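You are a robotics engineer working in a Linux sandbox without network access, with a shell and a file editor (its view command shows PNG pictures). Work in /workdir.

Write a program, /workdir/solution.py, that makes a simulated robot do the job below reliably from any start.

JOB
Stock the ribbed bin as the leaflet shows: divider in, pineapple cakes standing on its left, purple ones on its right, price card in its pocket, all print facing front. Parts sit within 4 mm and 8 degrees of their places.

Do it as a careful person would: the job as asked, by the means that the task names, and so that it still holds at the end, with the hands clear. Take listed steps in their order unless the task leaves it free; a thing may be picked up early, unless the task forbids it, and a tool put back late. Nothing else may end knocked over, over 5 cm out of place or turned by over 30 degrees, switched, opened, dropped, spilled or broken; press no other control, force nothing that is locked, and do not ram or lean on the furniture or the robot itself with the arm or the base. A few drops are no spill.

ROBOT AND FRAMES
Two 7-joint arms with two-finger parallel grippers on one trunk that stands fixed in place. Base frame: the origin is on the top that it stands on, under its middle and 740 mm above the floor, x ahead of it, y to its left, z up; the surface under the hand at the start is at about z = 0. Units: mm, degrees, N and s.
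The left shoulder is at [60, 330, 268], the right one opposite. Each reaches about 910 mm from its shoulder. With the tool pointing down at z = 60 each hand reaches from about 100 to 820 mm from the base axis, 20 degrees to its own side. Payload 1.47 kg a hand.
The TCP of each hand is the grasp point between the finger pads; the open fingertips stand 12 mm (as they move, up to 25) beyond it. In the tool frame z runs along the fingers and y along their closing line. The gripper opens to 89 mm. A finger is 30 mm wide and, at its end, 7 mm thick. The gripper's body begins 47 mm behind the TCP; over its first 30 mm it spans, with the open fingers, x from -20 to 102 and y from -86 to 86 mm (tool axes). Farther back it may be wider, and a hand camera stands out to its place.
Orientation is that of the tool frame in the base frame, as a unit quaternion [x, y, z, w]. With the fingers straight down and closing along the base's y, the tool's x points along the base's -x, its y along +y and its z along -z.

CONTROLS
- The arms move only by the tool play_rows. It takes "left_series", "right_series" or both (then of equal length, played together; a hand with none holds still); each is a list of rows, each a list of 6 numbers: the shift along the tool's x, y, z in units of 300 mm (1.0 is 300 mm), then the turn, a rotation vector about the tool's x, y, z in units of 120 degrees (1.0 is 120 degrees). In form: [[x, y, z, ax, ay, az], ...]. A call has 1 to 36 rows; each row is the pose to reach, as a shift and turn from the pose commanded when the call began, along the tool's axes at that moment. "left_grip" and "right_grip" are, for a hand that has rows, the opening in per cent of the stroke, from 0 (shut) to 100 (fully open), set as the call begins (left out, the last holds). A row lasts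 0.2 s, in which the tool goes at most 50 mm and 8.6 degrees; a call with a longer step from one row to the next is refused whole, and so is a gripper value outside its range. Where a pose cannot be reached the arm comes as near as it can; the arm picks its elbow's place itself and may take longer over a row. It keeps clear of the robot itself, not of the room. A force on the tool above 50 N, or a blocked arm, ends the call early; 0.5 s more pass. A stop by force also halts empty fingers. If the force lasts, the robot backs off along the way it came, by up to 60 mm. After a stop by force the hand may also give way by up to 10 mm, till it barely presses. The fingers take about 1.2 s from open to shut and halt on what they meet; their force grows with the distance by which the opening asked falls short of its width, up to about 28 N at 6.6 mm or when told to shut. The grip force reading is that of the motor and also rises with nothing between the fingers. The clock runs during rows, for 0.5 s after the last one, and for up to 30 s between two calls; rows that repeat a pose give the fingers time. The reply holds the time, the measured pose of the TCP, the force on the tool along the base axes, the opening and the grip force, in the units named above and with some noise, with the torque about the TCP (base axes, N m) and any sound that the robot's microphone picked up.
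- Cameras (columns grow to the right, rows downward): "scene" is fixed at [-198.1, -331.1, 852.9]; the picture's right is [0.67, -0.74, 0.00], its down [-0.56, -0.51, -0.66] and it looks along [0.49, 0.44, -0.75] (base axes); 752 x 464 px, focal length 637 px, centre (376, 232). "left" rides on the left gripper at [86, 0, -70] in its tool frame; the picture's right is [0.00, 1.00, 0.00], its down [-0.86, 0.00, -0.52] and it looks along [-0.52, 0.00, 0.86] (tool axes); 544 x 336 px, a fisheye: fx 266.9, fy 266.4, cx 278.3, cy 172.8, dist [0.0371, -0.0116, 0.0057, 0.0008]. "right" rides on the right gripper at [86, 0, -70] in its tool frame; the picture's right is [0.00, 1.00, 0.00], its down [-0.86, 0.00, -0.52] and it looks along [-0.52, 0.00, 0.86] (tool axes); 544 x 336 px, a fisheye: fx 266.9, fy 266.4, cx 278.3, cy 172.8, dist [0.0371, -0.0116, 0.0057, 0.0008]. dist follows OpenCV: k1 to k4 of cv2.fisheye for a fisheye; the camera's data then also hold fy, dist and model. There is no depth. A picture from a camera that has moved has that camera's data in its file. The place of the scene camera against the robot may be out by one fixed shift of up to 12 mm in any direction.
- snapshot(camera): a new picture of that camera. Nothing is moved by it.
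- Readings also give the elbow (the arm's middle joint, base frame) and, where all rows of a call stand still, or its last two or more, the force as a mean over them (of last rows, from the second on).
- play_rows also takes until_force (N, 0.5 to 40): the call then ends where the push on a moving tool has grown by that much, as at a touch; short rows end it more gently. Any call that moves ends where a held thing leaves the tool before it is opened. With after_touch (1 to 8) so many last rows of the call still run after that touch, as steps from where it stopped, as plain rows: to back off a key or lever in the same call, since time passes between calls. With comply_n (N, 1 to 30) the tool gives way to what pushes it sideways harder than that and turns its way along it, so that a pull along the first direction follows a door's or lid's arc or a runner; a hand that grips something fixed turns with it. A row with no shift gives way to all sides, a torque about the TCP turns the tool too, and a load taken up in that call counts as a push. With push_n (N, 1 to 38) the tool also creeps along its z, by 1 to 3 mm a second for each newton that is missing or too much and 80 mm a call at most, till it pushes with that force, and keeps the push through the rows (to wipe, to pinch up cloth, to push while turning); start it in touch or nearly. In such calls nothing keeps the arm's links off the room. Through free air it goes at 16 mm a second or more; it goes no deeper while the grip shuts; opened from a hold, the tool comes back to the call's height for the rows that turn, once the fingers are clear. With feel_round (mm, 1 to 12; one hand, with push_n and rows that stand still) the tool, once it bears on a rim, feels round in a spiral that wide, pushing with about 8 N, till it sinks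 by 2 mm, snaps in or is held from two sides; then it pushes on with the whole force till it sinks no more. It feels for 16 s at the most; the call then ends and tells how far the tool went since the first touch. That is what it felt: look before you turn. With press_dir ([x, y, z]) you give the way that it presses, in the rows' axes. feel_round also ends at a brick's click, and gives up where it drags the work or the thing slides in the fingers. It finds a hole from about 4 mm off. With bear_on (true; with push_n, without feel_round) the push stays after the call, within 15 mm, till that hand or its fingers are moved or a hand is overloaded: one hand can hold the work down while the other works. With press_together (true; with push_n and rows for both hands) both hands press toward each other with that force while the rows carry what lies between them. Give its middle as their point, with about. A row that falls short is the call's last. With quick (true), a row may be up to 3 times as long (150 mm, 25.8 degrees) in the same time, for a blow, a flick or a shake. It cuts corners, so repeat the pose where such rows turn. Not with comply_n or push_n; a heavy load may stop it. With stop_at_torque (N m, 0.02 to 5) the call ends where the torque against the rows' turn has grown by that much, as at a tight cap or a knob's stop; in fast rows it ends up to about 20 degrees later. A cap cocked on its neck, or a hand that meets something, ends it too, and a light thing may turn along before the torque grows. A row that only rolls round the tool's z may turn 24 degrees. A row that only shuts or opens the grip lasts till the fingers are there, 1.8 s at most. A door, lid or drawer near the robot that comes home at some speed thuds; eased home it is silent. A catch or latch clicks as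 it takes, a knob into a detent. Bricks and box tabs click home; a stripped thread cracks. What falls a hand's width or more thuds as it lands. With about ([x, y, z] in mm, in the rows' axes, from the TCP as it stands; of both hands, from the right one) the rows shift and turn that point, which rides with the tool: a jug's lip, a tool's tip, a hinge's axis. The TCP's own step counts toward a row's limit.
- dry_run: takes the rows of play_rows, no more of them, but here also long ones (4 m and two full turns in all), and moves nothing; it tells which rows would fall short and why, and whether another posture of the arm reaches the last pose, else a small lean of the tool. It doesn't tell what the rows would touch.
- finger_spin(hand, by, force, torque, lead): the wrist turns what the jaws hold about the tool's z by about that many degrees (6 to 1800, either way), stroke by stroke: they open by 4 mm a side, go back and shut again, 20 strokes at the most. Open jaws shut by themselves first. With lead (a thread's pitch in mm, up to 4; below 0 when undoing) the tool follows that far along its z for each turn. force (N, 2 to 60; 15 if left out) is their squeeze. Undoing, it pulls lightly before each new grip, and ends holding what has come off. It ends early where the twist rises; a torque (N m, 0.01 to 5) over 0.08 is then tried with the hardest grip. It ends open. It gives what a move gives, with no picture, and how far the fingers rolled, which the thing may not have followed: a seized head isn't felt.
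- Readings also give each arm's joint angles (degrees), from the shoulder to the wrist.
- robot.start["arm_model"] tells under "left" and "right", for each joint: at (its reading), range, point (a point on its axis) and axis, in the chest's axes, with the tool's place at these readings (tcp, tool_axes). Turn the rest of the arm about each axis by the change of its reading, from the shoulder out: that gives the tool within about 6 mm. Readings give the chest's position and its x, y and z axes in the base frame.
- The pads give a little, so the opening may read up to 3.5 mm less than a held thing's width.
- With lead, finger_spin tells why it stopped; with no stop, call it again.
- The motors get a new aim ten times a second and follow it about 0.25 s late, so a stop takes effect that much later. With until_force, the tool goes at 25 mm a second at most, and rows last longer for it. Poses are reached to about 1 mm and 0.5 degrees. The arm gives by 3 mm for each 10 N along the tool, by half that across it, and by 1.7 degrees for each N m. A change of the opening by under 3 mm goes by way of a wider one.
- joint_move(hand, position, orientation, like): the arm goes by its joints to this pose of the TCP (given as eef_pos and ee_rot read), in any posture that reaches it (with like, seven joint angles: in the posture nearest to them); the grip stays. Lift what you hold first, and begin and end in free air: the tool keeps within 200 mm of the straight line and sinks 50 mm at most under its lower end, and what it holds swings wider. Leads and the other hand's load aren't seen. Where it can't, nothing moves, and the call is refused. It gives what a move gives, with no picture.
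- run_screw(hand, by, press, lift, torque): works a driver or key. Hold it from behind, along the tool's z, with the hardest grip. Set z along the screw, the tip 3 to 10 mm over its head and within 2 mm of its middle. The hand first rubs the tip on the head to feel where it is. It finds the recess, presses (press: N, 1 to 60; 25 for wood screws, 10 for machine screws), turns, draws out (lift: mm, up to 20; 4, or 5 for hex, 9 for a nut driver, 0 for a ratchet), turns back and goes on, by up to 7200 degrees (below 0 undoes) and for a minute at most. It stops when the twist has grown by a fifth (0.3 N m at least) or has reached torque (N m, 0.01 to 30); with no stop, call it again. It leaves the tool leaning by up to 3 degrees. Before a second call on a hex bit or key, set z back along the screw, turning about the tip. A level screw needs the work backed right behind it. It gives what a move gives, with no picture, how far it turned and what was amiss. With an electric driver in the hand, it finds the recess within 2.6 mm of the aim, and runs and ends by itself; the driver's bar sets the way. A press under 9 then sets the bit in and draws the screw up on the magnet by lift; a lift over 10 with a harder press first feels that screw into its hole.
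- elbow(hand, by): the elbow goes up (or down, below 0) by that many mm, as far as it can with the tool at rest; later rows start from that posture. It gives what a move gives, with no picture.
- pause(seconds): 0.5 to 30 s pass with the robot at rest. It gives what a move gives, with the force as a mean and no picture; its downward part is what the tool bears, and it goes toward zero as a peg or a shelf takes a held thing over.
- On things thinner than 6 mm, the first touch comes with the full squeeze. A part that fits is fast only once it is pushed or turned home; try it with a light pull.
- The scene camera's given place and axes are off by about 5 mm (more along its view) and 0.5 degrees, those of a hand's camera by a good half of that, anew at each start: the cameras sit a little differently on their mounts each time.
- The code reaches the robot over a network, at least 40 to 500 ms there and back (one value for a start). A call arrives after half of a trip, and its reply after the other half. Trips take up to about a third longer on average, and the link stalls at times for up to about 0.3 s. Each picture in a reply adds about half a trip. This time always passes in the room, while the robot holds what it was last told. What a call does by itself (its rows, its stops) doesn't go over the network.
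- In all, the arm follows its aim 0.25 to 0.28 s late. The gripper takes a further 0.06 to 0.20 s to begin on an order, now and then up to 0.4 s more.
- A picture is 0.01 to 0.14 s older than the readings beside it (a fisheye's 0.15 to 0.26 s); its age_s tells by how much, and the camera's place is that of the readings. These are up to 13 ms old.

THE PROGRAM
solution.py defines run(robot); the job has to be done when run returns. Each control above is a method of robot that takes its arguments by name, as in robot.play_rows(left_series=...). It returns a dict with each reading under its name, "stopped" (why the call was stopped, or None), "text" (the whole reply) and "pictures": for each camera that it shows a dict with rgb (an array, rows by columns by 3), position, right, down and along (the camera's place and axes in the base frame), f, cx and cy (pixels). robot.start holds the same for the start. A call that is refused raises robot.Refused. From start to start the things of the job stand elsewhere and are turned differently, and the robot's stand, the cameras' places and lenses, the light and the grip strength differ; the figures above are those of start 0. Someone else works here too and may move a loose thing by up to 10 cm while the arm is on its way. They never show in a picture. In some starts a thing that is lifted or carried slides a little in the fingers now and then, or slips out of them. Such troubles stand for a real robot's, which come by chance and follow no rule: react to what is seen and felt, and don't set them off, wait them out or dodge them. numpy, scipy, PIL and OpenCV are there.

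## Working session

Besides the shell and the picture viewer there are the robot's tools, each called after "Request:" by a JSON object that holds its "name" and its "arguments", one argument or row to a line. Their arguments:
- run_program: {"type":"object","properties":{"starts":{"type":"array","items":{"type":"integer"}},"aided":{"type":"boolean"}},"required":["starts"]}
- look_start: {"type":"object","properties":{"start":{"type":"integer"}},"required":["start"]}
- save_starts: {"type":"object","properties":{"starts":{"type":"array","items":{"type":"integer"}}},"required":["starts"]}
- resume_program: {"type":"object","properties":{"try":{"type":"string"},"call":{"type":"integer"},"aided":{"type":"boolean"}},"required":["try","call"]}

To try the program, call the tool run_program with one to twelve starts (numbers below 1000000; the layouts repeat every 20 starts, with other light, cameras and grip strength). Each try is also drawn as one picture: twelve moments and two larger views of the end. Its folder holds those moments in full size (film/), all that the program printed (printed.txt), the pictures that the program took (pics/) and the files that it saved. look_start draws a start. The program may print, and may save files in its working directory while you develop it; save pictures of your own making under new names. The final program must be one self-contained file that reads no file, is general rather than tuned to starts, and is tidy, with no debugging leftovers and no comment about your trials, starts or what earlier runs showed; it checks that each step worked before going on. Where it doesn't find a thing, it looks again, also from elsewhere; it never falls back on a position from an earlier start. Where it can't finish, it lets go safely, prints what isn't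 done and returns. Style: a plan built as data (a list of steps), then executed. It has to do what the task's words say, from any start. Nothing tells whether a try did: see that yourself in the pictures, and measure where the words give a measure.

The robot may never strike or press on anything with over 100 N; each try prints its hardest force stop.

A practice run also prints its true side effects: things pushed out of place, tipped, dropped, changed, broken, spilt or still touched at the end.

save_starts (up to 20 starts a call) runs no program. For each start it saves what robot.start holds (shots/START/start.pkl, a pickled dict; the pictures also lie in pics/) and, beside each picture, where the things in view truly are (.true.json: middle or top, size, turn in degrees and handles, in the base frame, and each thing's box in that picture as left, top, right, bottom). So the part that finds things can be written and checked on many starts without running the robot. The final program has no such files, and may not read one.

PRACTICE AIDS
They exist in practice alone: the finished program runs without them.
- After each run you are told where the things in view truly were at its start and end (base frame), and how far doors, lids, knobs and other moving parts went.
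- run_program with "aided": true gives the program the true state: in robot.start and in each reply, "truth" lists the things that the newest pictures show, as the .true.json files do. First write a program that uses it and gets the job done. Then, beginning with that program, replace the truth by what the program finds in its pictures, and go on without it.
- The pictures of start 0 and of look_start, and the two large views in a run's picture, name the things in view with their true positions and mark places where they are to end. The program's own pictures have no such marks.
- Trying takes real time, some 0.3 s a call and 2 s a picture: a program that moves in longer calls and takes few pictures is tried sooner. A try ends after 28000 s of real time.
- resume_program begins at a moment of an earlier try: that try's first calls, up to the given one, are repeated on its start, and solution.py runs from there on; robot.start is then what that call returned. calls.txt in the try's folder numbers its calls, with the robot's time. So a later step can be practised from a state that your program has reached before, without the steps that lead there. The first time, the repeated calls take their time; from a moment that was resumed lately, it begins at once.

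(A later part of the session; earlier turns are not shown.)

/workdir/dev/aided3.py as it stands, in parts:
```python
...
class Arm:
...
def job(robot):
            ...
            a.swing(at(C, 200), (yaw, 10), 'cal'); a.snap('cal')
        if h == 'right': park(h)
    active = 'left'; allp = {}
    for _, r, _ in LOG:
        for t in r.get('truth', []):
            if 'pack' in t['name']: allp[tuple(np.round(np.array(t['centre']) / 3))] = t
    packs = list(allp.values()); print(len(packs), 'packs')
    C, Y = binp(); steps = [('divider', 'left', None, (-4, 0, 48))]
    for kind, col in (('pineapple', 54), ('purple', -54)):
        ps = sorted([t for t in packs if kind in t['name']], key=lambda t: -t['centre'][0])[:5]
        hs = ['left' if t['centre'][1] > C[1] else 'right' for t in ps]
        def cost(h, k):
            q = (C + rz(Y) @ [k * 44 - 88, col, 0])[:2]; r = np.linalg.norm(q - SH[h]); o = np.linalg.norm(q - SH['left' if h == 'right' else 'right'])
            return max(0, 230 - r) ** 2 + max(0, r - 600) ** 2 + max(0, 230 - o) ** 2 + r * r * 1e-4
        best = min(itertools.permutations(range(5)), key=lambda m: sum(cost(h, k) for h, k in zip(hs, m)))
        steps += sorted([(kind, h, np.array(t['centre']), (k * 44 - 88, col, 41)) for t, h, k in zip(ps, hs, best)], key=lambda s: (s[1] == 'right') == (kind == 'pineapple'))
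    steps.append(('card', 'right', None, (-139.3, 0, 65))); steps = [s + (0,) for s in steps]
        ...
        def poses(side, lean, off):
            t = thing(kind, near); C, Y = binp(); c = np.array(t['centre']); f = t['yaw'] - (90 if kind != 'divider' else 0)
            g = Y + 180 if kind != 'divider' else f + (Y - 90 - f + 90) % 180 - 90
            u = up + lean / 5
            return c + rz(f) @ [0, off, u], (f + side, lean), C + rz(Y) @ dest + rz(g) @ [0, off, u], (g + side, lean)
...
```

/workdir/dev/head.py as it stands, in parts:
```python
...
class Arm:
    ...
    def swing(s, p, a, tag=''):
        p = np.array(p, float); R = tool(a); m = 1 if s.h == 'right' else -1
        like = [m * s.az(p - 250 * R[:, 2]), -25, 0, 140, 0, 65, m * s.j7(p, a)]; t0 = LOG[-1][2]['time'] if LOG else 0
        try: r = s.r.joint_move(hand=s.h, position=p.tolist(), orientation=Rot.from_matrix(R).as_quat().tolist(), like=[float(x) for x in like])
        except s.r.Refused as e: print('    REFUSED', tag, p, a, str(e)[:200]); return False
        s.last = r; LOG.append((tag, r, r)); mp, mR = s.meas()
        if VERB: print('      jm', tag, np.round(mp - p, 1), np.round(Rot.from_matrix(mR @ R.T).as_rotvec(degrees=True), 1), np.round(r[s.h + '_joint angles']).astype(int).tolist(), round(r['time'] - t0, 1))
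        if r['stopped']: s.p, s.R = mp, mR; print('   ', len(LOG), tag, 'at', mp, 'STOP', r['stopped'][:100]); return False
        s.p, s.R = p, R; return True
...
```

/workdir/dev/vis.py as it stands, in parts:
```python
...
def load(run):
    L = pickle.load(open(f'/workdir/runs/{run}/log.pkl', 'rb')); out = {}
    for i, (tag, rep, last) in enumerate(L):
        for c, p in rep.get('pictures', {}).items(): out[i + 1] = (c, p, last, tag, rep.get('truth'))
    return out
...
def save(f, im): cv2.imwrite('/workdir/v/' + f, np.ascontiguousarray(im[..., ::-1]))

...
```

View /workdir/v/a.png

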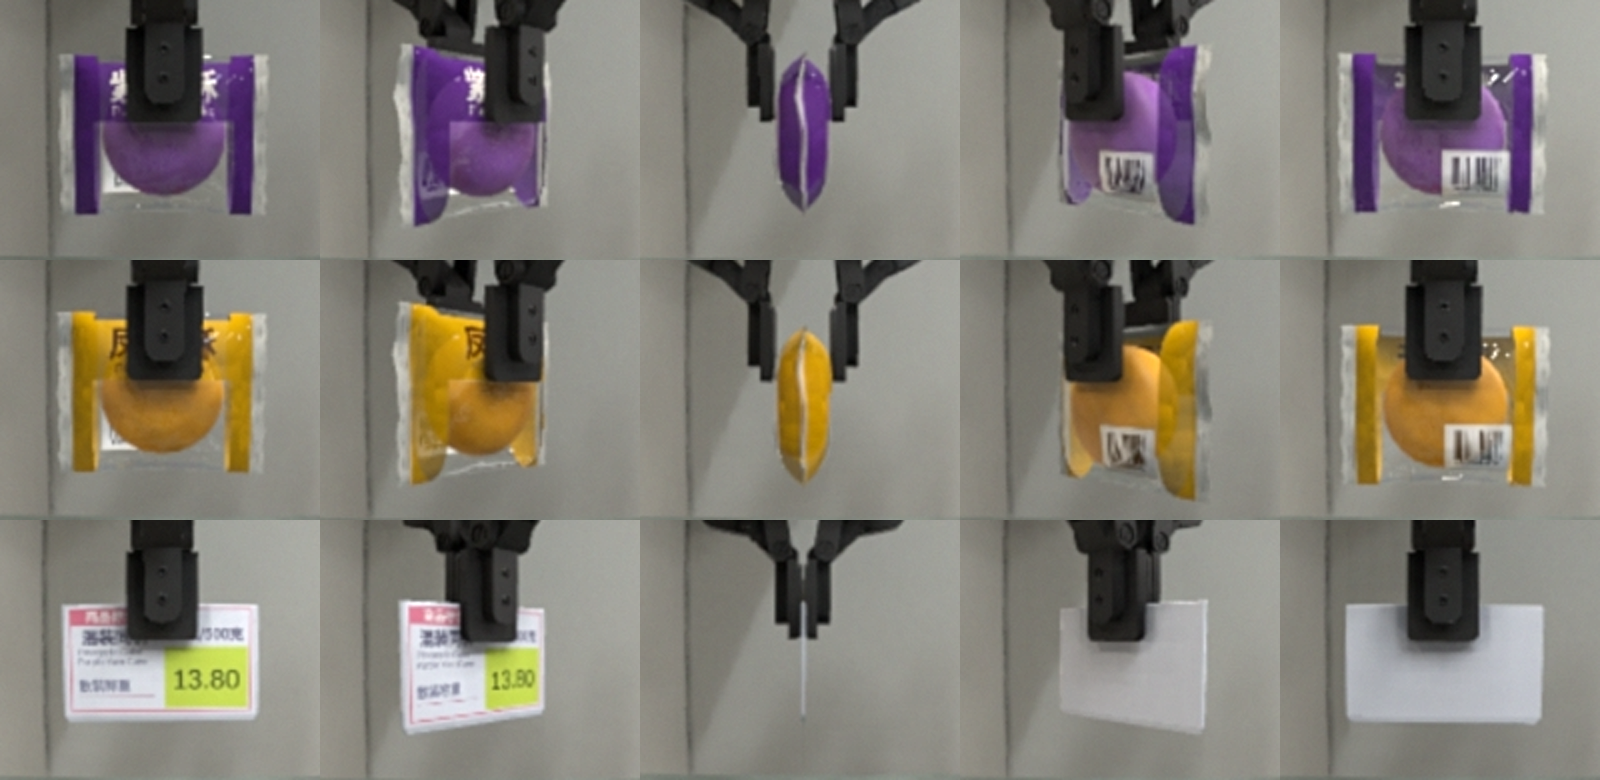

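```bash
cd /workdir/dev; cat > t9.py <<'E'
from vis import *
def table(rgb):
    f=rgb.reshape(-1,3).astype(np.float32); f=f[(f.min(1)>45)&(f.max(1)<1.45*f.min(1))]; m=np.median(f,0)
    for _ in range(5):
        c=np.log(f/m); c-=c.mean(1,keepdims=True); m=np.median(f[np.abs(c).max(1)<.04],0)
    return m
ims=[]
for run in ['013_start111','013_start114','013_start118','013_start215','011_start0']:
    D=load(run)
    for h in('left','right'):
        K=[k for k,v in D.items() if v[0]==h]; T=np.array([table(D[k][1]['rgb']) for k in K]); g=T[0]
        r=np.log(T/T[:,1:2])[:,[0,2]]; print(run,h,g,'chroma',np.round(r[0],2),np.round(np.percentile(r,[5,50,95],axis=0),2).T.tolist(),'bright',np.percentile(T[:,1],[5,50,95]))
        P=np.vstack([cv2.GaussianBlur(D[k][1]['rgb'],(0,0),1).reshape(-1,3)[::3] for k in K[:40]]).astype(np.float32); P=P[P.max(1)>50]; P=(P+2)/g
        s=P.sum(1); x=(P[:,0]-P[:,1])/s; y=(P[:,2]-(P[:,0]+P[:,1])/2)/s
        H=np.histogram2d(-y,x,bins=(300,300),range=((-.5,.5),(-.3,.7)))[0]; im=cv2.applyColorMap(np.clip(np.log1p(H)*28,0,255).astype(np.uint8),cv2.COLORMAP_INFERNO)[...,::-1].copy()
        im[::30]//=2; im[::30]+=40; im[:,::30]//=2; im[:,::30]+=40; ims.append(im)
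save('a.png',np.vstack([np.hstack(ims[0::2]),np.hstack(ims[1::2])]))
E
python t9.py
```

```text
013_start111 left [152. 172. 175.] chroma [-0.12  0.02] [[-0.13, -0.1, -0.09], [-0.02, -0.01, 0.03]] bright [132.2 153.  171.2]
013_start111 right [105. 115. 109.] chroma [-0.09 -0.05] [[-0.09, -0.08, -0.07], [-0.06, -0.05, -0.05]] bright [107.95 121.5  133.75]
013_start114 left [162. 169. 160.] chroma [-0.04 -0.05] [[-0.04, -0.02, 0.01], [-0.1, -0.08, -0.04]] bright [124.7 157.  177.1]
013_start114 right [114. 119. 110.] chroma [-0.04 -0.08] [[-0.05, -0.03, -0.01], [-0.09, -0.07, -0.06]] bright [115.7 132.  144.9]
013_start118 left [128. 136. 130.] chroma [-0.06 -0.05] [[-0.09, -0.06, -0.03], [-0.07, -0.06, -0.01]] bright [120. 132. 146.]
013_start118 right [112. 115. 109.] chroma [-0.03 -0.05] [[-0.03, -0.02, 0.02], [-0.07, -0.06, -0.05]] bright [105.25 118.   131.15]
013_start215 left [155. 152. 137.] chroma [ 0.02 -0.1 ] [[0.02, 0.04, 0.06], [-0.15, -0.13, -0.1]] bright [109.2 134.  153.6]
013_start215 right [110. 120. 111.] chroma [-0.09 -0.08] [[-0.08, -0.07, -0.04], [-0.09, -0.08, -0.08]] bright [103.5  118.   130.75]
011_start0 left [100. 108. 104.] chroma [-0.08 -0.04] [[-0.08, -0.06, -0.04], [-0.07, -0.06, -0.03]] bright [103.  115.  129.4]
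011_start0 right [104. 109. 102.] chroma [-0.05 -0.07] [[-0.04, -0.03, -0.01], [-0.08, -0.07, -0.06]] bright [104.  112.  123.9]
```

View /workdir/v/a.png

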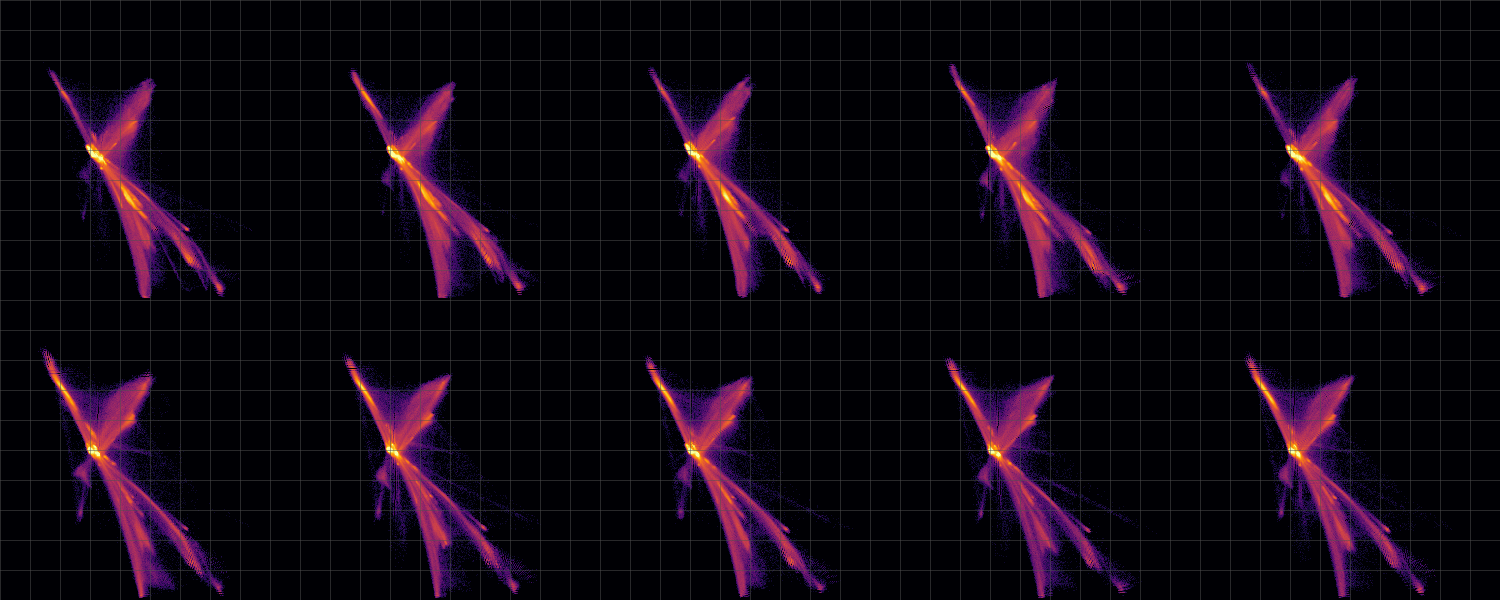

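```bash
mkdir -p /workdir/src; cd /workdir/src; cat > p1.py <<'E'
"""Stock the ribbed bin: divider, pineapple cakes, purple cakes, price card.

Lengths are in mm, angles in degrees, and poses are 4 x 4 matrices. The frame of a part has x through
its thickness (the print faces -x), y along its length and z up. The frame of the bin lies under the
middle of its ribs, with x from the card pocket to the back wall and y to its left.
"""
import itertools
from dataclasses import dataclass
from functools import cached_property

import cv2
import numpy as np
from scipy.ndimage import map_coordinates
from scipy.optimize import least_squares
from scipy.spatial.transform import Rotation


# ---------------------------------------------------------------- poses

def frame(x=0.0, y=0.0, z=0.0, yaw=0.0, pitch=0.0, roll=0.0):
    pose = np.eye(4)
    pose[:3, :3] = Rotation.from_euler('ZYX', [yaw, pitch, roll], degrees=True).as_matrix()
    pose[:3, 3] = x, y, z
    return pose


def twist(step):
    """The pose of a shift (three numbers) and a rotation vector (three more)."""
    pose = np.eye(4)
    pose[:3, :3] = cv2.Rodrigues(np.radians(np.array(step[3:], float)))[0]
    pose[:3, 3] = step[:3]
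    return pose


def between(a, b):
    """The shift and rotation vector that lead from pose a to pose b, along the axes of a."""
    step = np.linalg.inv(a) @ b
    return np.r_[step[:3, 3], Rotation.from_matrix(step[:3, :3]).as_rotvec(degrees=True)]


def carry(pose, points):
    return np.asarray(points, float) @ pose[:3, :3].T + pose[:3, 3]


def local(pose, points):
    return (np.asarray(points, float) - pose[:3, 3]) @ pose[:3, :3]


def at_height(pose, z):
    moved = pose.copy()
    moved[2, 3] = z
    return moved


def raised(pose, by):
    return at_height(pose, pose[2, 3] + by)


def wrap(angle):
    return (angle + 180) % 360 - 180


def heading(vector):
    return np.degrees(np.arctan2(vector[1], vector[0]))


def yaw_of(pose):
    return wrap(heading(pose[:, 1]) - 90)


# ---------------------------------------------------------------- shapes

class Prism:
    """A convex outline in x and z (anticlockwise), drawn out along y, with points along its edges."""

    def __init__(self, outline, length, spacing=5.0):
        outline = np.array(outline, float)
        count = len(outline)
        near = np.insert(outline, 1, -length / 2, axis=1)
        far = np.insert(outline, 1, length / 2, axis=1)
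        sides = np.cross([0, 1, 0], np.roll(near, -1, 0) - near)
        normals = np.vstack([sides / np.linalg.norm(sides, axis=1, keepdims=True), [0, -1, 0], [0, 1, 0]])
        self.corners = np.vstack([near, far])
        self.normals, self.reach = normals, (self.corners @ normals.T).max(0)
        samples = []
        for i in range(count):
            j = (i + 1) % count
            for a, b, faces in ((near[i], far[i], [(i - 1) % count, i]), (near[i], near[j], [i, count]),
                                (far[i], far[j], [i, count + 1])):
                upper, lower = sorted(normals[faces], key=lambda normal: -normal[2])
                span = np.linalg.norm(b - a)
                steps = max(1, int(span / spacing))
                samples += [(a + (b - a) * (k + 0.5) / steps, (b - a) / span, upper, lower) for k in range(steps)]
        self.points, self.tangents, self.upper, self.lower = np.array(samples).transpose(1, 0, 2)

    def hides(self, pose, points, eye):
        """Which of the points this solid, standing at the pose, hides from the eye."""
        points = local(pose, points)
        depth = self.reach - 0.15 - points @ self.normals.T
        slope = (local(pose, eye) - points) @ self.normals.T
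        crossing = depth / np.where(abs(slope) < 1e-9, 1e-9, slope)
        return np.where(slope < 0, crossing, 0).max(1, initial=0) < np.where(slope >= 0, crossing, 1).min(1, initial=1)


def box(thickness, length, low, high, spacing=5.0):
    half = thickness / 2
    return Prism([(-half, low), (half, low), (half, high), (-half, high)], length, spacing)


PITCH = 44.0
RIB = Prism([(-6, 3), (6, 3), (6, 34.3), (2.2, 41.1), (-2.2, 41.1), (-6, 34.3)], 42.7)
RIBS = [frame((k - 2.5) * PITCH, side * 54) for k in range(6) for side in (1, -1)]
TRAY = box(270, 200, 0, 16, spacing=8)
PACK = Prism([(-3, -37), (3, -37), (15, -22), (15, 22), (3, 38), (-3, 38), (-15, 22), (-15, -22)], 98)
DIVIDER = box(3, 252, -44, 44)
CARD = box(2, 90, -27, 27, spacing=3)
E
cat > p2.py <<'E'


# ---------------------------------------------------------------- pictures

def ramp(value, low, high):
    return np.clip((value - low) / (high - low), 0, 1)


@dataclass
class Lens:
    """What is learnt about one camera: the colour that it gives the table, and how it sits off its mount."""
    table: np.ndarray = None
    mount: tuple = (0.0,) * 6
    known: bool = False


class View:
    """One picture, with the means to project points into it and to tell its colours apart."""

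    def __init__(self, picture, lens):
        self.picture, self.lens = picture, lens
        left, _, right = np.linalg.svd(np.array([picture['right'], picture['down'], picture['along']], float).T)
        self.nominal = frame(*picture['position'])
        self.nominal[:3, :3] = left @ right
        self.rgb = picture['rgb'].astype(np.float32)
        if lens.table is None:
            lens.table = self.table_colour()

    def table_colour(self):
        pixels = self.rgb.reshape(-1, 3)
        pixels = pixels[(pixels.min(1) > 30) & (pixels.max(1) < 1.45 * pixels.min(1))]
        colour = np.median(pixels, 0)
        for _ in range(5):
            tint = np.log(pixels / colour)
            tint = abs(tint - tint.mean(1, keepdims=True)).max(1)
            colour = np.median(pixels[tint <= max(0.04, np.percentile(tint, 20))], 0)
        return colour

    @property
    def pose(self):
        return self.nominal @ twist(self.lens.mount)

    @property
    def eye(self):
        return self.pose[:3, 3]

    def project(self, points):
        picture, ray = self.picture, local(self.pose, points)
        radius = np.hypot(ray[..., 0], ray[..., 1]) + 1e-9
        angle = np.arctan2(radius, ray[..., 2])
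        if 'dist' in picture:
            bent = angle * np.polyval([*picture['dist'][::-1], 1], angle ** 2)
        else:
            bent = np.tan(np.minimum(angle, 1.4))
        focal = [picture['f'], picture.get('fy', picture['f'])]
        return ray[..., :2] * (bent / radius)[..., None] * focal + [picture['cx'], picture['cy']]

    def inside(self, pixels, margin=2):
        return ((pixels >= margin) & (pixels <= np.array(self.rgb.shape[1::-1]) - 1 - margin)).all(-1)

    def sample(self, name, points):
        """A map's values where the points show; zero outside the picture."""
        pixels = self.project(points).astype(np.float32)
        flat = pixels.reshape(-1, pixels.shape[-2], 2)
        return cv2.remap(self.maps[name], flat, None, cv2.INTER_LINEAR).reshape(pixels.shape[:-1])

    @cached_property
    def maps(self):
        """Maps of the picture, each high where its namesake shows."""
        red, green, blue = cv2.split((cv2.GaussianBlur(self.rgb, (0, 0), 0.6) + 2) / self.lens.table.astype(np.float32))
        total = red + green + blue
        warm, cool = (red - green) / total, (blue - (red + green) / 2) / total
        lit = ramp(np.maximum(red, blue), 0.2, 0.3)
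        hue, strength = np.degrees(np.arctan2(cool, warm)), np.hypot(warm, cool)

        def hues(low, high, soft=3):
            return ramp(hue, low - soft, low + soft) * ramp(hue, high + soft, high - soft) * lit

        maps = {
            'light': total / 3,
            'cool': cool * lit,
            'grey': ramp(strength, 0.07, 0.04) * ramp(total, 1.2, 1.6),
            'blue': hues(100, 135) * ramp(strength, 0.03, 0.16),
            'brown': hues(-59, -44) * ramp(strength, 0.04, 0.15) * ramp(strength, 0.33, 0.28),
            'purple': hues(15, 75) * ramp(strength, 0.04, 0.12),
            'pineapple': hues(-82, -57, 2) * ramp(strength, 0.2, 0.28),
            'divider': hues(-53, -32, 2) * ramp(warm, 0.14, 0.28),
            'lime': hues(-112, -88) * ramp(strength, 0.05, 0.15),
            'dark': 1 - lit,
        }
        relief = maps['light'] / cv2.medianBlur((maps['light'] * 100).clip(1, 255).astype(np.uint8), 31) * 100 - 1
        maps['ridge'] = relief.clip(-0.15, 0.15) / 0.15 * maps['grey']
        for tray in ('blue', 'brown'):
            maps[tray + ' tray'] = maps[tray] - maps['grey']
        return {name: values.astype(np.float32) for name, values in maps.items()}


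# ---------------------------------------------------------------- finding things

def search(view, marks, centre, reach, yaws, cell=2.5):
    """Coarse poses of an upright thing, best first. Marks are level patches: (map, z, weight, x, y, dx, dy)."""
    size = int(max(np.hypot(abs(x) + dx / 2, abs(y) + dy / 2) for *_, x, y, dx, dy in marks) / cell) + 1
    steps = np.arange(-size - int(reach / cell), size + int(reach / cell) + 1) * cell
    grid = np.stack(np.meshgrid(steps + centre[0], steps + centre[1]), -1)
    layers = {key: view.sample(key[0], np.insert(grid, 2, key[1], axis=2)) for key in {mark[:2] for mark in marks}}
    found = []
    for yaw in yaws:
        stencils = {key: np.zeros((2 * size + 1,) * 2, np.float32) for key in layers}
        for name, z, weight, x, y, dx, dy in marks:
            patch = carry(frame(yaw=yaw), [(x + i * dx / 2, y + j * dy / 2, 0)
                                           for i, j in ((-1, -1), (1, -1), (1, 1), (-1, 1))])
            cv2.fillConvexPoly(stencils[name, z], np.int32((patch[:, :2] / cell + size) * 16), weight, shift=4)
        score = sum(cv2.matchTemplate(layers[key], stencils[key], cv2.TM_CCORR) for key in layers)
        _, best, _, (i, j) = cv2.minMaxLoc(score)
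        total = sum(abs(stencil).sum() for stencil in stencils.values())
        found.append((best / total, frame(*grid[j + size, i + size], 0, yaw)))
    return sorted(found, key=lambda entry: -entry[0])


def edge_points(view, solid, pose, name, blockers):
    """Points on a solid's edges that the view should show, each with a point along and a point inside the edge."""
    sight = local(pose, view.eye) - solid.points
    sight /= np.linalg.norm(sight, axis=1, keepdims=True)
    upper, lower = (sight * solid.upper).sum(1) > 0.03, (sight * solid.lower).sum(1) > 0.03
    inward = -solid.upper - solid.lower
    shown = upper != lower
    if name == 'light' and solid is RIB:
        shown = upper & (solid.upper[:, 2] > 0.1)
        inward = solid.upper * (solid.upper * solid.lower).sum(1, keepdims=True) - solid.lower
    points = carry(pose, np.stack([solid.points, solid.points + solid.tangents / 10, solid.points + inward / 10], 1)[shown])
    for blocker, where in blockers:
        points = points[~blocker.hides(where, points[:, 0], view.eye)]
    return points[view.inside(view.project(points[:, 0]), 4)]


def match_edges(view, name, points, span):
    """Where the map rises most steeply across each edge point: (pixels, normals, weights, usable)."""
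    here, along, inner = view.project(points).transpose(1, 0, 2)
    normal = (along - here)[:, ::-1] * [-1, 1]
    normal *= (np.sign((normal * (inner - here)).sum(1)) / np.linalg.norm(normal, axis=1).clip(1e-9))[:, None]
    steps = np.arange(-span - 1, span + 1.01, 0.25)
    across = (here[:, None] + steps[:, None] * normal[:, None]).transpose(2, 0, 1)[::-1]
    profile = map_coordinates(view.maps[name], across, order=1, mode='nearest')
    rise = profile[:, 8:] - profile[:, :-8]
    peak = rise.argmax(1)
    index, rows = peak.clip(1, rise.shape[1] - 2), np.arange(len(peak))
    before, top, after = rise[rows, index - 1], rise[rows, index], rise[rows, index + 1]
    offset = steps[index + 4] + 0.125 * (before - after) / np.minimum(before - 2 * top + after, -1e-6)
    full = 0.2 if name == 'light' else 0.4
    weight = np.where((peak == index) & (top > full / 4), np.minimum(top / full, 1), 0)
    usable = map_coordinates(view.maps['dark'], across, order=1, mode='nearest').max(1) < 0.5
    return here + offset[:, None].clip(-span, span) * normal, normal, weight, usable


def fit_edges(views, solids, pose, slack, blockers=(), fixed=(), spans=(7, 4, 2.5, 1.5), lens=None):
    """Lay a thing's edges onto the views. Returns its pose and the share of its edges that is borne out.

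    solids are (solid, pose in the thing, map); blockers ride with the thing and fixed ones stand in the room.
    slack is the doubt in each of the pose's six freedoms. With a lens, its mount is fitted as well.
    """
    slack = np.array(slack, float)
    free = np.flatnonzero(slack)
    doubt = np.r_[slack[free], [3, 3, 3, 0.3, 0.3, 0.3] if lens else []]
    guess = np.r_[np.zeros(len(free)), lens.mount if lens else []]

    def posed(numbers):
        step = np.zeros(6)
        step[free] = numbers[:len(free)]
        if lens:
            lens.mount = numbers[len(free):]
        return pose @ twist(step)

    def misfit(numbers):
        now = posed(numbers)
        return np.concatenate([((view.project(carry(now, points)) - pixels) * normal).sum(1)
                               for view, points, pixels, normal in matches])

    for span in spans:
        now, matches, weights = posed(guess), [], []
        hiding = [(solid, now @ where) for solid, where in blockers] + list(fixed)
        for view, name in itertools.product(views, sorted({name for *_, name in solids})):
            points = np.concatenate([edge_points(view, solid, now @ where, name, ())
                                     for solid, where, its in solids if its == name])
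            for solid, where in hiding:
                points = points[~solid.hides(where, points[:, 0], view.eye)]
            pixels, normal, weight, usable = match_edges(view, name, points, span)
            matches.append((view, local(now, points[usable, 0]), pixels[usable], normal[usable]))
            weights.append(weight[usable])
        weights = np.concatenate(weights)
        if np.count_nonzero(weights) < 12:
            return pose, 0.0
        guess = least_squares(lambda numbers: np.r_[misfit(numbers) * weights, 0.5 * numbers / doubt], guess,
                              loss='cauchy', f_scale=0.15 * span + 0.1, x_scale=doubt, xtol=1e-4, ftol=1e-4).x
    share = np.mean((abs(misfit(guess)) < 0.8) & (weights > 0))
    return posed(guess), share
E
cat > lib.py <<'E'
import pickle,glob,time
for f in ('p1','p2'): exec(open(f'/workdir/src/{f}.py').read())
def load(run):
    L=pickle.load(open(f'/workdir/runs/{run}/log.pkl','rb')); out=[]; lens={c:Lens() for c in('left','right','scene')}; T={}
    for i,(tag,rep,last) in enumerate(L):
        for t in rep.get('truth',[]): T[t['name']]=t
        for c,p in rep.get('pictures',{}).items():
            v=View(p,lens[c]); v.cam,v.tag,v.k,v.last,v.truth,v.T=c,tag,i+1,last,rep.get('truth'),dict(T); out.append(v)
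    return out
def tbin(v):
    t=v.T['ribbed cake bin']; return frame(*t['centre'][:2],0,t['yaw']+90)@frame(8.5)
def ttray(v,c):
    t=v.T[c+' cake tray']; return frame(*t['centre'][:2],0,t['yaw']+90+180*(c=='brown'))
def err(a,b,sym=360):
    d=between(a,b); y=(yaw_of(b)-yaw_of(a)+sym/2)%sym-sym/2; return np.round([d[0],d[1],y],1)
def save(im,f='a.png'): cv2.imwrite('/workdir/v/'+f,np.ascontiguousarray(np.clip(im,0,255).astype(np.uint8)[...,::-1]))
def grid(ims,cols):
    ims=list(ims)
    while len(ims)%cols: ims.append(ims[0]*0)
    return np.vstack([np.hstack(ims[i:i+cols]) for i in range(0,len(ims),cols)])
def dots(v,P,sc=2,col=(255,0,0),im=None):
    if im is None: im=cv2.resize(v.picture['rgb'],None,fx=sc,fy=sc,interpolation=cv2.INTER_CUBIC)
    for u in (v.project(P)+.5)*sc-.5: cv2.circle(im,tuple(np.int32(u*16)),12,col,-1,cv2.LINE_AA,4)
    return im
RUNS=['013_start111','013_start114','013_start118','013_start215','011_start0']
E
cat > t1.py <<'E'
exec(open('lib.py').read())
BM=[('ridge',38,-0.3,0,s*54,260,44) for s in(1,-1)]+[('ridge',38,1,r[0,3],r[1,3],8,42) for r in RIBS]
BS=[(RIB,r,'light') for r in RIBS]; BB=[(RIB,r) for r in RIBS]; M={}
for run in RUNS:
    V=load(run)
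    for v in V:
        if v.tag=='over' or v.tag=='cal':
            t0=time.time(); f=search(v,BM,(330,100),230,np.arange(-90,90,3)); t1=time.time(); p,s=fit_edges([v],BS,f[0][1],(5,5,0,0,0,3),BB)
            if v.tag=='over': print(run,v.cam,v.tag,round(f[0][0],2),err(tbin(v),f[0][1],180),err(tbin(v),p,180),round(s,2),round(t1-t0,2),round(time.time()-t1,2))
            v.fit=p; v.s=s
    for h in('right','left'):
        C=[v for v in V if v.tag=='cal' and v.cam==h]; t0=time.time()
        p,s=fit_edges(C,BS,C[0].fit,(5,5,0,0,0,3),BB,spans=(9,7,4,2.5,1.5,1.5),lens=C[0].lens)
        print('   cal',h,[round(v.s,2) for v in C],err(tbin(C[0]),p,180),round(s,2),np.round(C[0].lens.mount,2),round(time.time()-t0,2)); M[run,h]=C[0].lens.mount; M[run,h,'bin']=p
    print('   L-R',err(M[run,'left','bin'],M[run,'right','bin'],180))
pickle.dump(M,open('mount.pkl','wb'))
E
python t1.py 2>&1 | sed 's/np.float64//g'
```

```text
013_start111 left over 0.5 [-0.1  2.6 -2. ] [-1.6 -1.6 -0.6] 0.89 0.21 0.04
013_start111 right over 0.31 [48.4  0.8 -2. ] [49.5 -0.4 -0.7] 0.54 0.17 0.04
   cal right [(0.79), (0.88), (0.9)] [-0.3 -0.6 -0.7] 0.89 [ 0.32  2.58  2.8  -0.31 -0.01 -0.07] 0.12
   cal left [(0.64), (0.42), (0.51)] [-0.3  0.  -0.3] 0.88 [ 0.53 -0.92  3.35 -0.23  0.12  0.03] 0.12
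   L-R [ 0.  -0.6 -0.4]
013_start114 left over 0.45 [ 1.3 -3.2 -1. ] [ 2.3 -2.2  0.2] 0.59 0.12 0.03
013_start114 right over 0.39 [ 4.  -5.4 -1. ] [ 3.8 -2.6  0.3] 0.62 0.13 0.03
   cal right [(0.32), (0.32), (0.33)] [0.5 2.2 0.2] 0.73 [ 2.35 -0.42 -4.7  -0.56 -0.03  0.05] 0.16
   cal left [(0.59), (0.53), (0.5)] [0.1 0.6 0.4] 0.84 [-0.54 -0.79  3.46 -0.39  0.16  0.04] 0.17
   L-R [ 0.4  1.7 -0.3]
013_start118 left over 0.59 [0.5 1.8 0. ] [0.8 2.  0. ] 0.63 0.12 0.04
013_start118 right over 0.46 [-3.4 -2.2  0. ] [-3.4 -2.6 -0.3] 0.74 0.12 0.02
   cal right [(0.83), (0.89), (0.84)] [ 1.   0.3 -0.4] 0.87 [ 0.6   2.1   1.72 -0.07  0.21  0.  ] 0.13
   cal left [(0.78), (0.72), (0.68)] [0.9 0.5 0.1] 0.83 [ 0.22 -1.43  1.62 -0.19  0.04  0.01] 0.12
   L-R [-0.1  0.2 -0.5]
013_start215 left over 0.49 [-1.7  9.1  0. ] [-0.5  6.4  0. ] 0.53 0.15 0.04
013_start215 right over 0.45 [-0.2  1.8  0. ] [ 0.1  2.8 -0.3] 0.73 0.15 0.03
   cal right [(0.37), (0.44), (0.4)] [ 0.  -0.  -0.3] 0.88 [-0.62 -0.43  4.34 -0.04 -0.15 -0.03] 0.12
   cal left [(0.62), (0.71), (0.69)] [-0.4 -0.1 -0.1] 0.84 [ 3.03 -1.19 -2.32 -0.19  0.21  0.02] 0.13
   L-R [ 0.4  0.1 -0.2]
011_start0 left over 0.43 [0.8 5.5 0. ] [2.  6.1 0.4] 0.57 0.11 0.03
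011_start0 right over 0.45 [1.5 0.6 0. ] [1.2 1.3 0.9] 0.75 0.12 0.03
   cal right [(0.63), (0.56), (0.56)] [0.7 0.1 0.6] 0.85 [ 3.4   0.94 -1.81 -0.22 -0.08 -0.05] 0.18
   cal left [(0.34), (0.32), (0.34)] [ 0.5 -0.2  0.5] 0.85 [ 1.87  0.48 -4.53 -0.12  0.02 -0.05] 0.18
   L-R [0.3 0.3 0.1]
```

```bash
cd /workdir/src; cat > p3.py <<'E'


RIB_MARKS = ([('ridge', 38, -0.3, 0, side * 54, 330, 44) for side in (1, -1)]
             + [('ridge', 38, 1.0, rib[0, 3], rib[1, 3], 8, 42) for rib in RIBS])
RIB_EDGES = [(RIB, rib, 'light') for rib in RIBS]
RIB_BLOCKS = [(RIB, rib) for rib in RIBS]
ON_TABLE = (5, 5, 0, 0, 0, 3)


def calibrate(views, poses):
    """Fit a camera's mount to views of the empty bin, given its pose as each of them shows it."""
    lens, corners = views[0].lens, np.concatenate([carry(rib, RIB.corners) for rib in RIBS])
    start = frame(*poses[0][:2, 3], 0, yaw_of(poses[0]))
    shown = [view.project(carry(pose, corners)) for view, pose in zip(views, poses)]

    def misfit(numbers):
        lens.mount = numbers[3:]
        points = carry(start @ frame(*numbers[:2], 0, numbers[2]), corners)
        return np.concatenate([(view.project(points) - pixels).ravel() for view, pixels in zip(views, shown)]
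                              + [numbers[3:] / [1, 1, 1, 0.1, 0.1, 0.1]])

    numbers = least_squares(misfit, np.zeros(9)).x
    lens.mount = numbers[3:]
    return fit_edges(views, RIB_EDGES, start @ frame(*numbers[:2], 0, numbers[2]), ON_TABLE, RIB_BLOCKS,
                     spans=(2.5, 1.5, 1.5), lens=lens)
E
sed -i "s/('p1','p2')/('p1','p2','p3')/" lib.py; cat > t1.py <<'E'
exec(open('lib.py').read()); M={}
for run in RUNS:
    V=load(run)
    for h in('right','left'):
        C=[v for v in V if v.tag=='cal' and v.cam==h]; P=[];S=[]
        for v in C:
            f=search(v,RIB_MARKS,tbin(v)[:2,3]+[20,30],120,np.arange(-90,90,3)); p,s=fit_edges([v],RIB_EDGES,f[0][1],(5,5,5,0.3,0.3,3),RIB_BLOCKS,spans=(5,4,3,2,1.5)); P.append(p); S.append(round(float(s),2))
        p,s=calibrate(C,P)
        print(run,h,S,err(tbin(C[0]),p,180),round(s,2),np.round(C[0].lens.mount,2)); M[run,h]=C[0].lens.mount; M[run,h,'bin']=p
    print('   L-R',err(M[run,'left','bin'],M[run,'right','bin'],180))
    if run in RUNS[1:3]:
        ims=[dots(v,np.concatenate([edge_points(v,RIB,p@r,'light',[(RIB,p@q) for q in RIBS])[:,0] for r in RIBS]),3)[100:800,400:1200] for v in C[1:]]; save(grid(ims,2))
pickle.dump(M,open('mount.pkl','wb'))
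E
python t1.py
cat >> lib.py <<'E'
def loadc(run):
    V=load(run); M=pickle.load(open('/workdir/src/mount.pkl','rb'))
    for v in V:
        if (run,v.cam) in M: v.lens.mount=M[run,v.cam]
    return V
E
cat > t2.py <<'E'
exec(open('lib.py').read())
V=loadc('013_start111'); ims=[]
for v in [v for v in V if v.tag=='tray'][1:3]+[v for v in V if v.tag in('lifted card','hover divider')]:
    c='blue' if v.cam=='right' else 'brown'
    im=dots(v,edge_points(v,TRAY,ttray(v,c),c,[])[:,0],1.5); ims+=[im,cv2.resize(np.dstack([np.maximum(v.maps[c],v.maps['divider']),np.maximum(v.maps[c],v.maps['pineapple']),np.maximum(v.maps[c],v.maps['purple'])])*255,None,fx=1.5,fy=1.5)]
save(grid(ims[:6],2))
E
python t2.py
```

```text
013_start111 right [0.88, 0.91, 0.9] [-0.3 -0.6 -0.7] 0.89 [ 0.32  2.58  2.8  -0.31 -0.01 -0.07]
013_start111 left [0.91, 0.88, 0.88] [-0.3  0.  -0.3] 0.88 [ 0.53 -0.92  3.35 -0.23  0.12  0.03]
   L-R [ 0.  -0.6 -0.4]
013_start114 right [0.82, 0.83, 0.82] [0.5 2.3 0.2] 0.73 [ 2.37 -0.4  -4.7  -0.56 -0.03  0.05]
013_start114 left [0.88, 0.87, 0.8] [0.1 0.6 0.4] 0.84 [-0.54 -0.78  3.46 -0.39  0.16  0.04]
   L-R [ 0.4  1.7 -0.3]
013_start118 right [0.87, 0.89, 0.85] [ 1.   0.3 -0.4] 0.87 [ 0.6   2.1   1.72 -0.07  0.21  0.  ]
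013_start118 left [0.87, 0.83, 0.82] [0.9 0.5 0.1] 0.83 [ 0.23 -1.43  1.62 -0.19  0.04  0.01]
   L-R [-0.1  0.2 -0.5]
013_start215 right [0.87, 0.89, 0.91] [ 0.  -0.  -0.3] 0.88 [-0.62 -0.43  4.34 -0.04 -0.14 -0.03]
013_start215 left [0.88, 0.87, 0.81] [-0.4 -0.1 -0.1] 0.84 [ 3.03 -1.19 -2.32 -0.19  0.21  0.02]
   L-R [ 0.4  0.1 -0.2]
011_start0 right [0.83, 0.88, 0.86] [0.7 0.1 0.6] 0.85 [ 3.4   0.94 -1.81 -0.22 -0.08 -0.05]
011_start0 left [0.88, 0.87, 0.84] [ 0.5 -0.2  0.5] 0.85 [ 1.87  0.48 -4.53 -0.12  0.02 -0.05]
   L-R [0.3 0.3 0.1]
```

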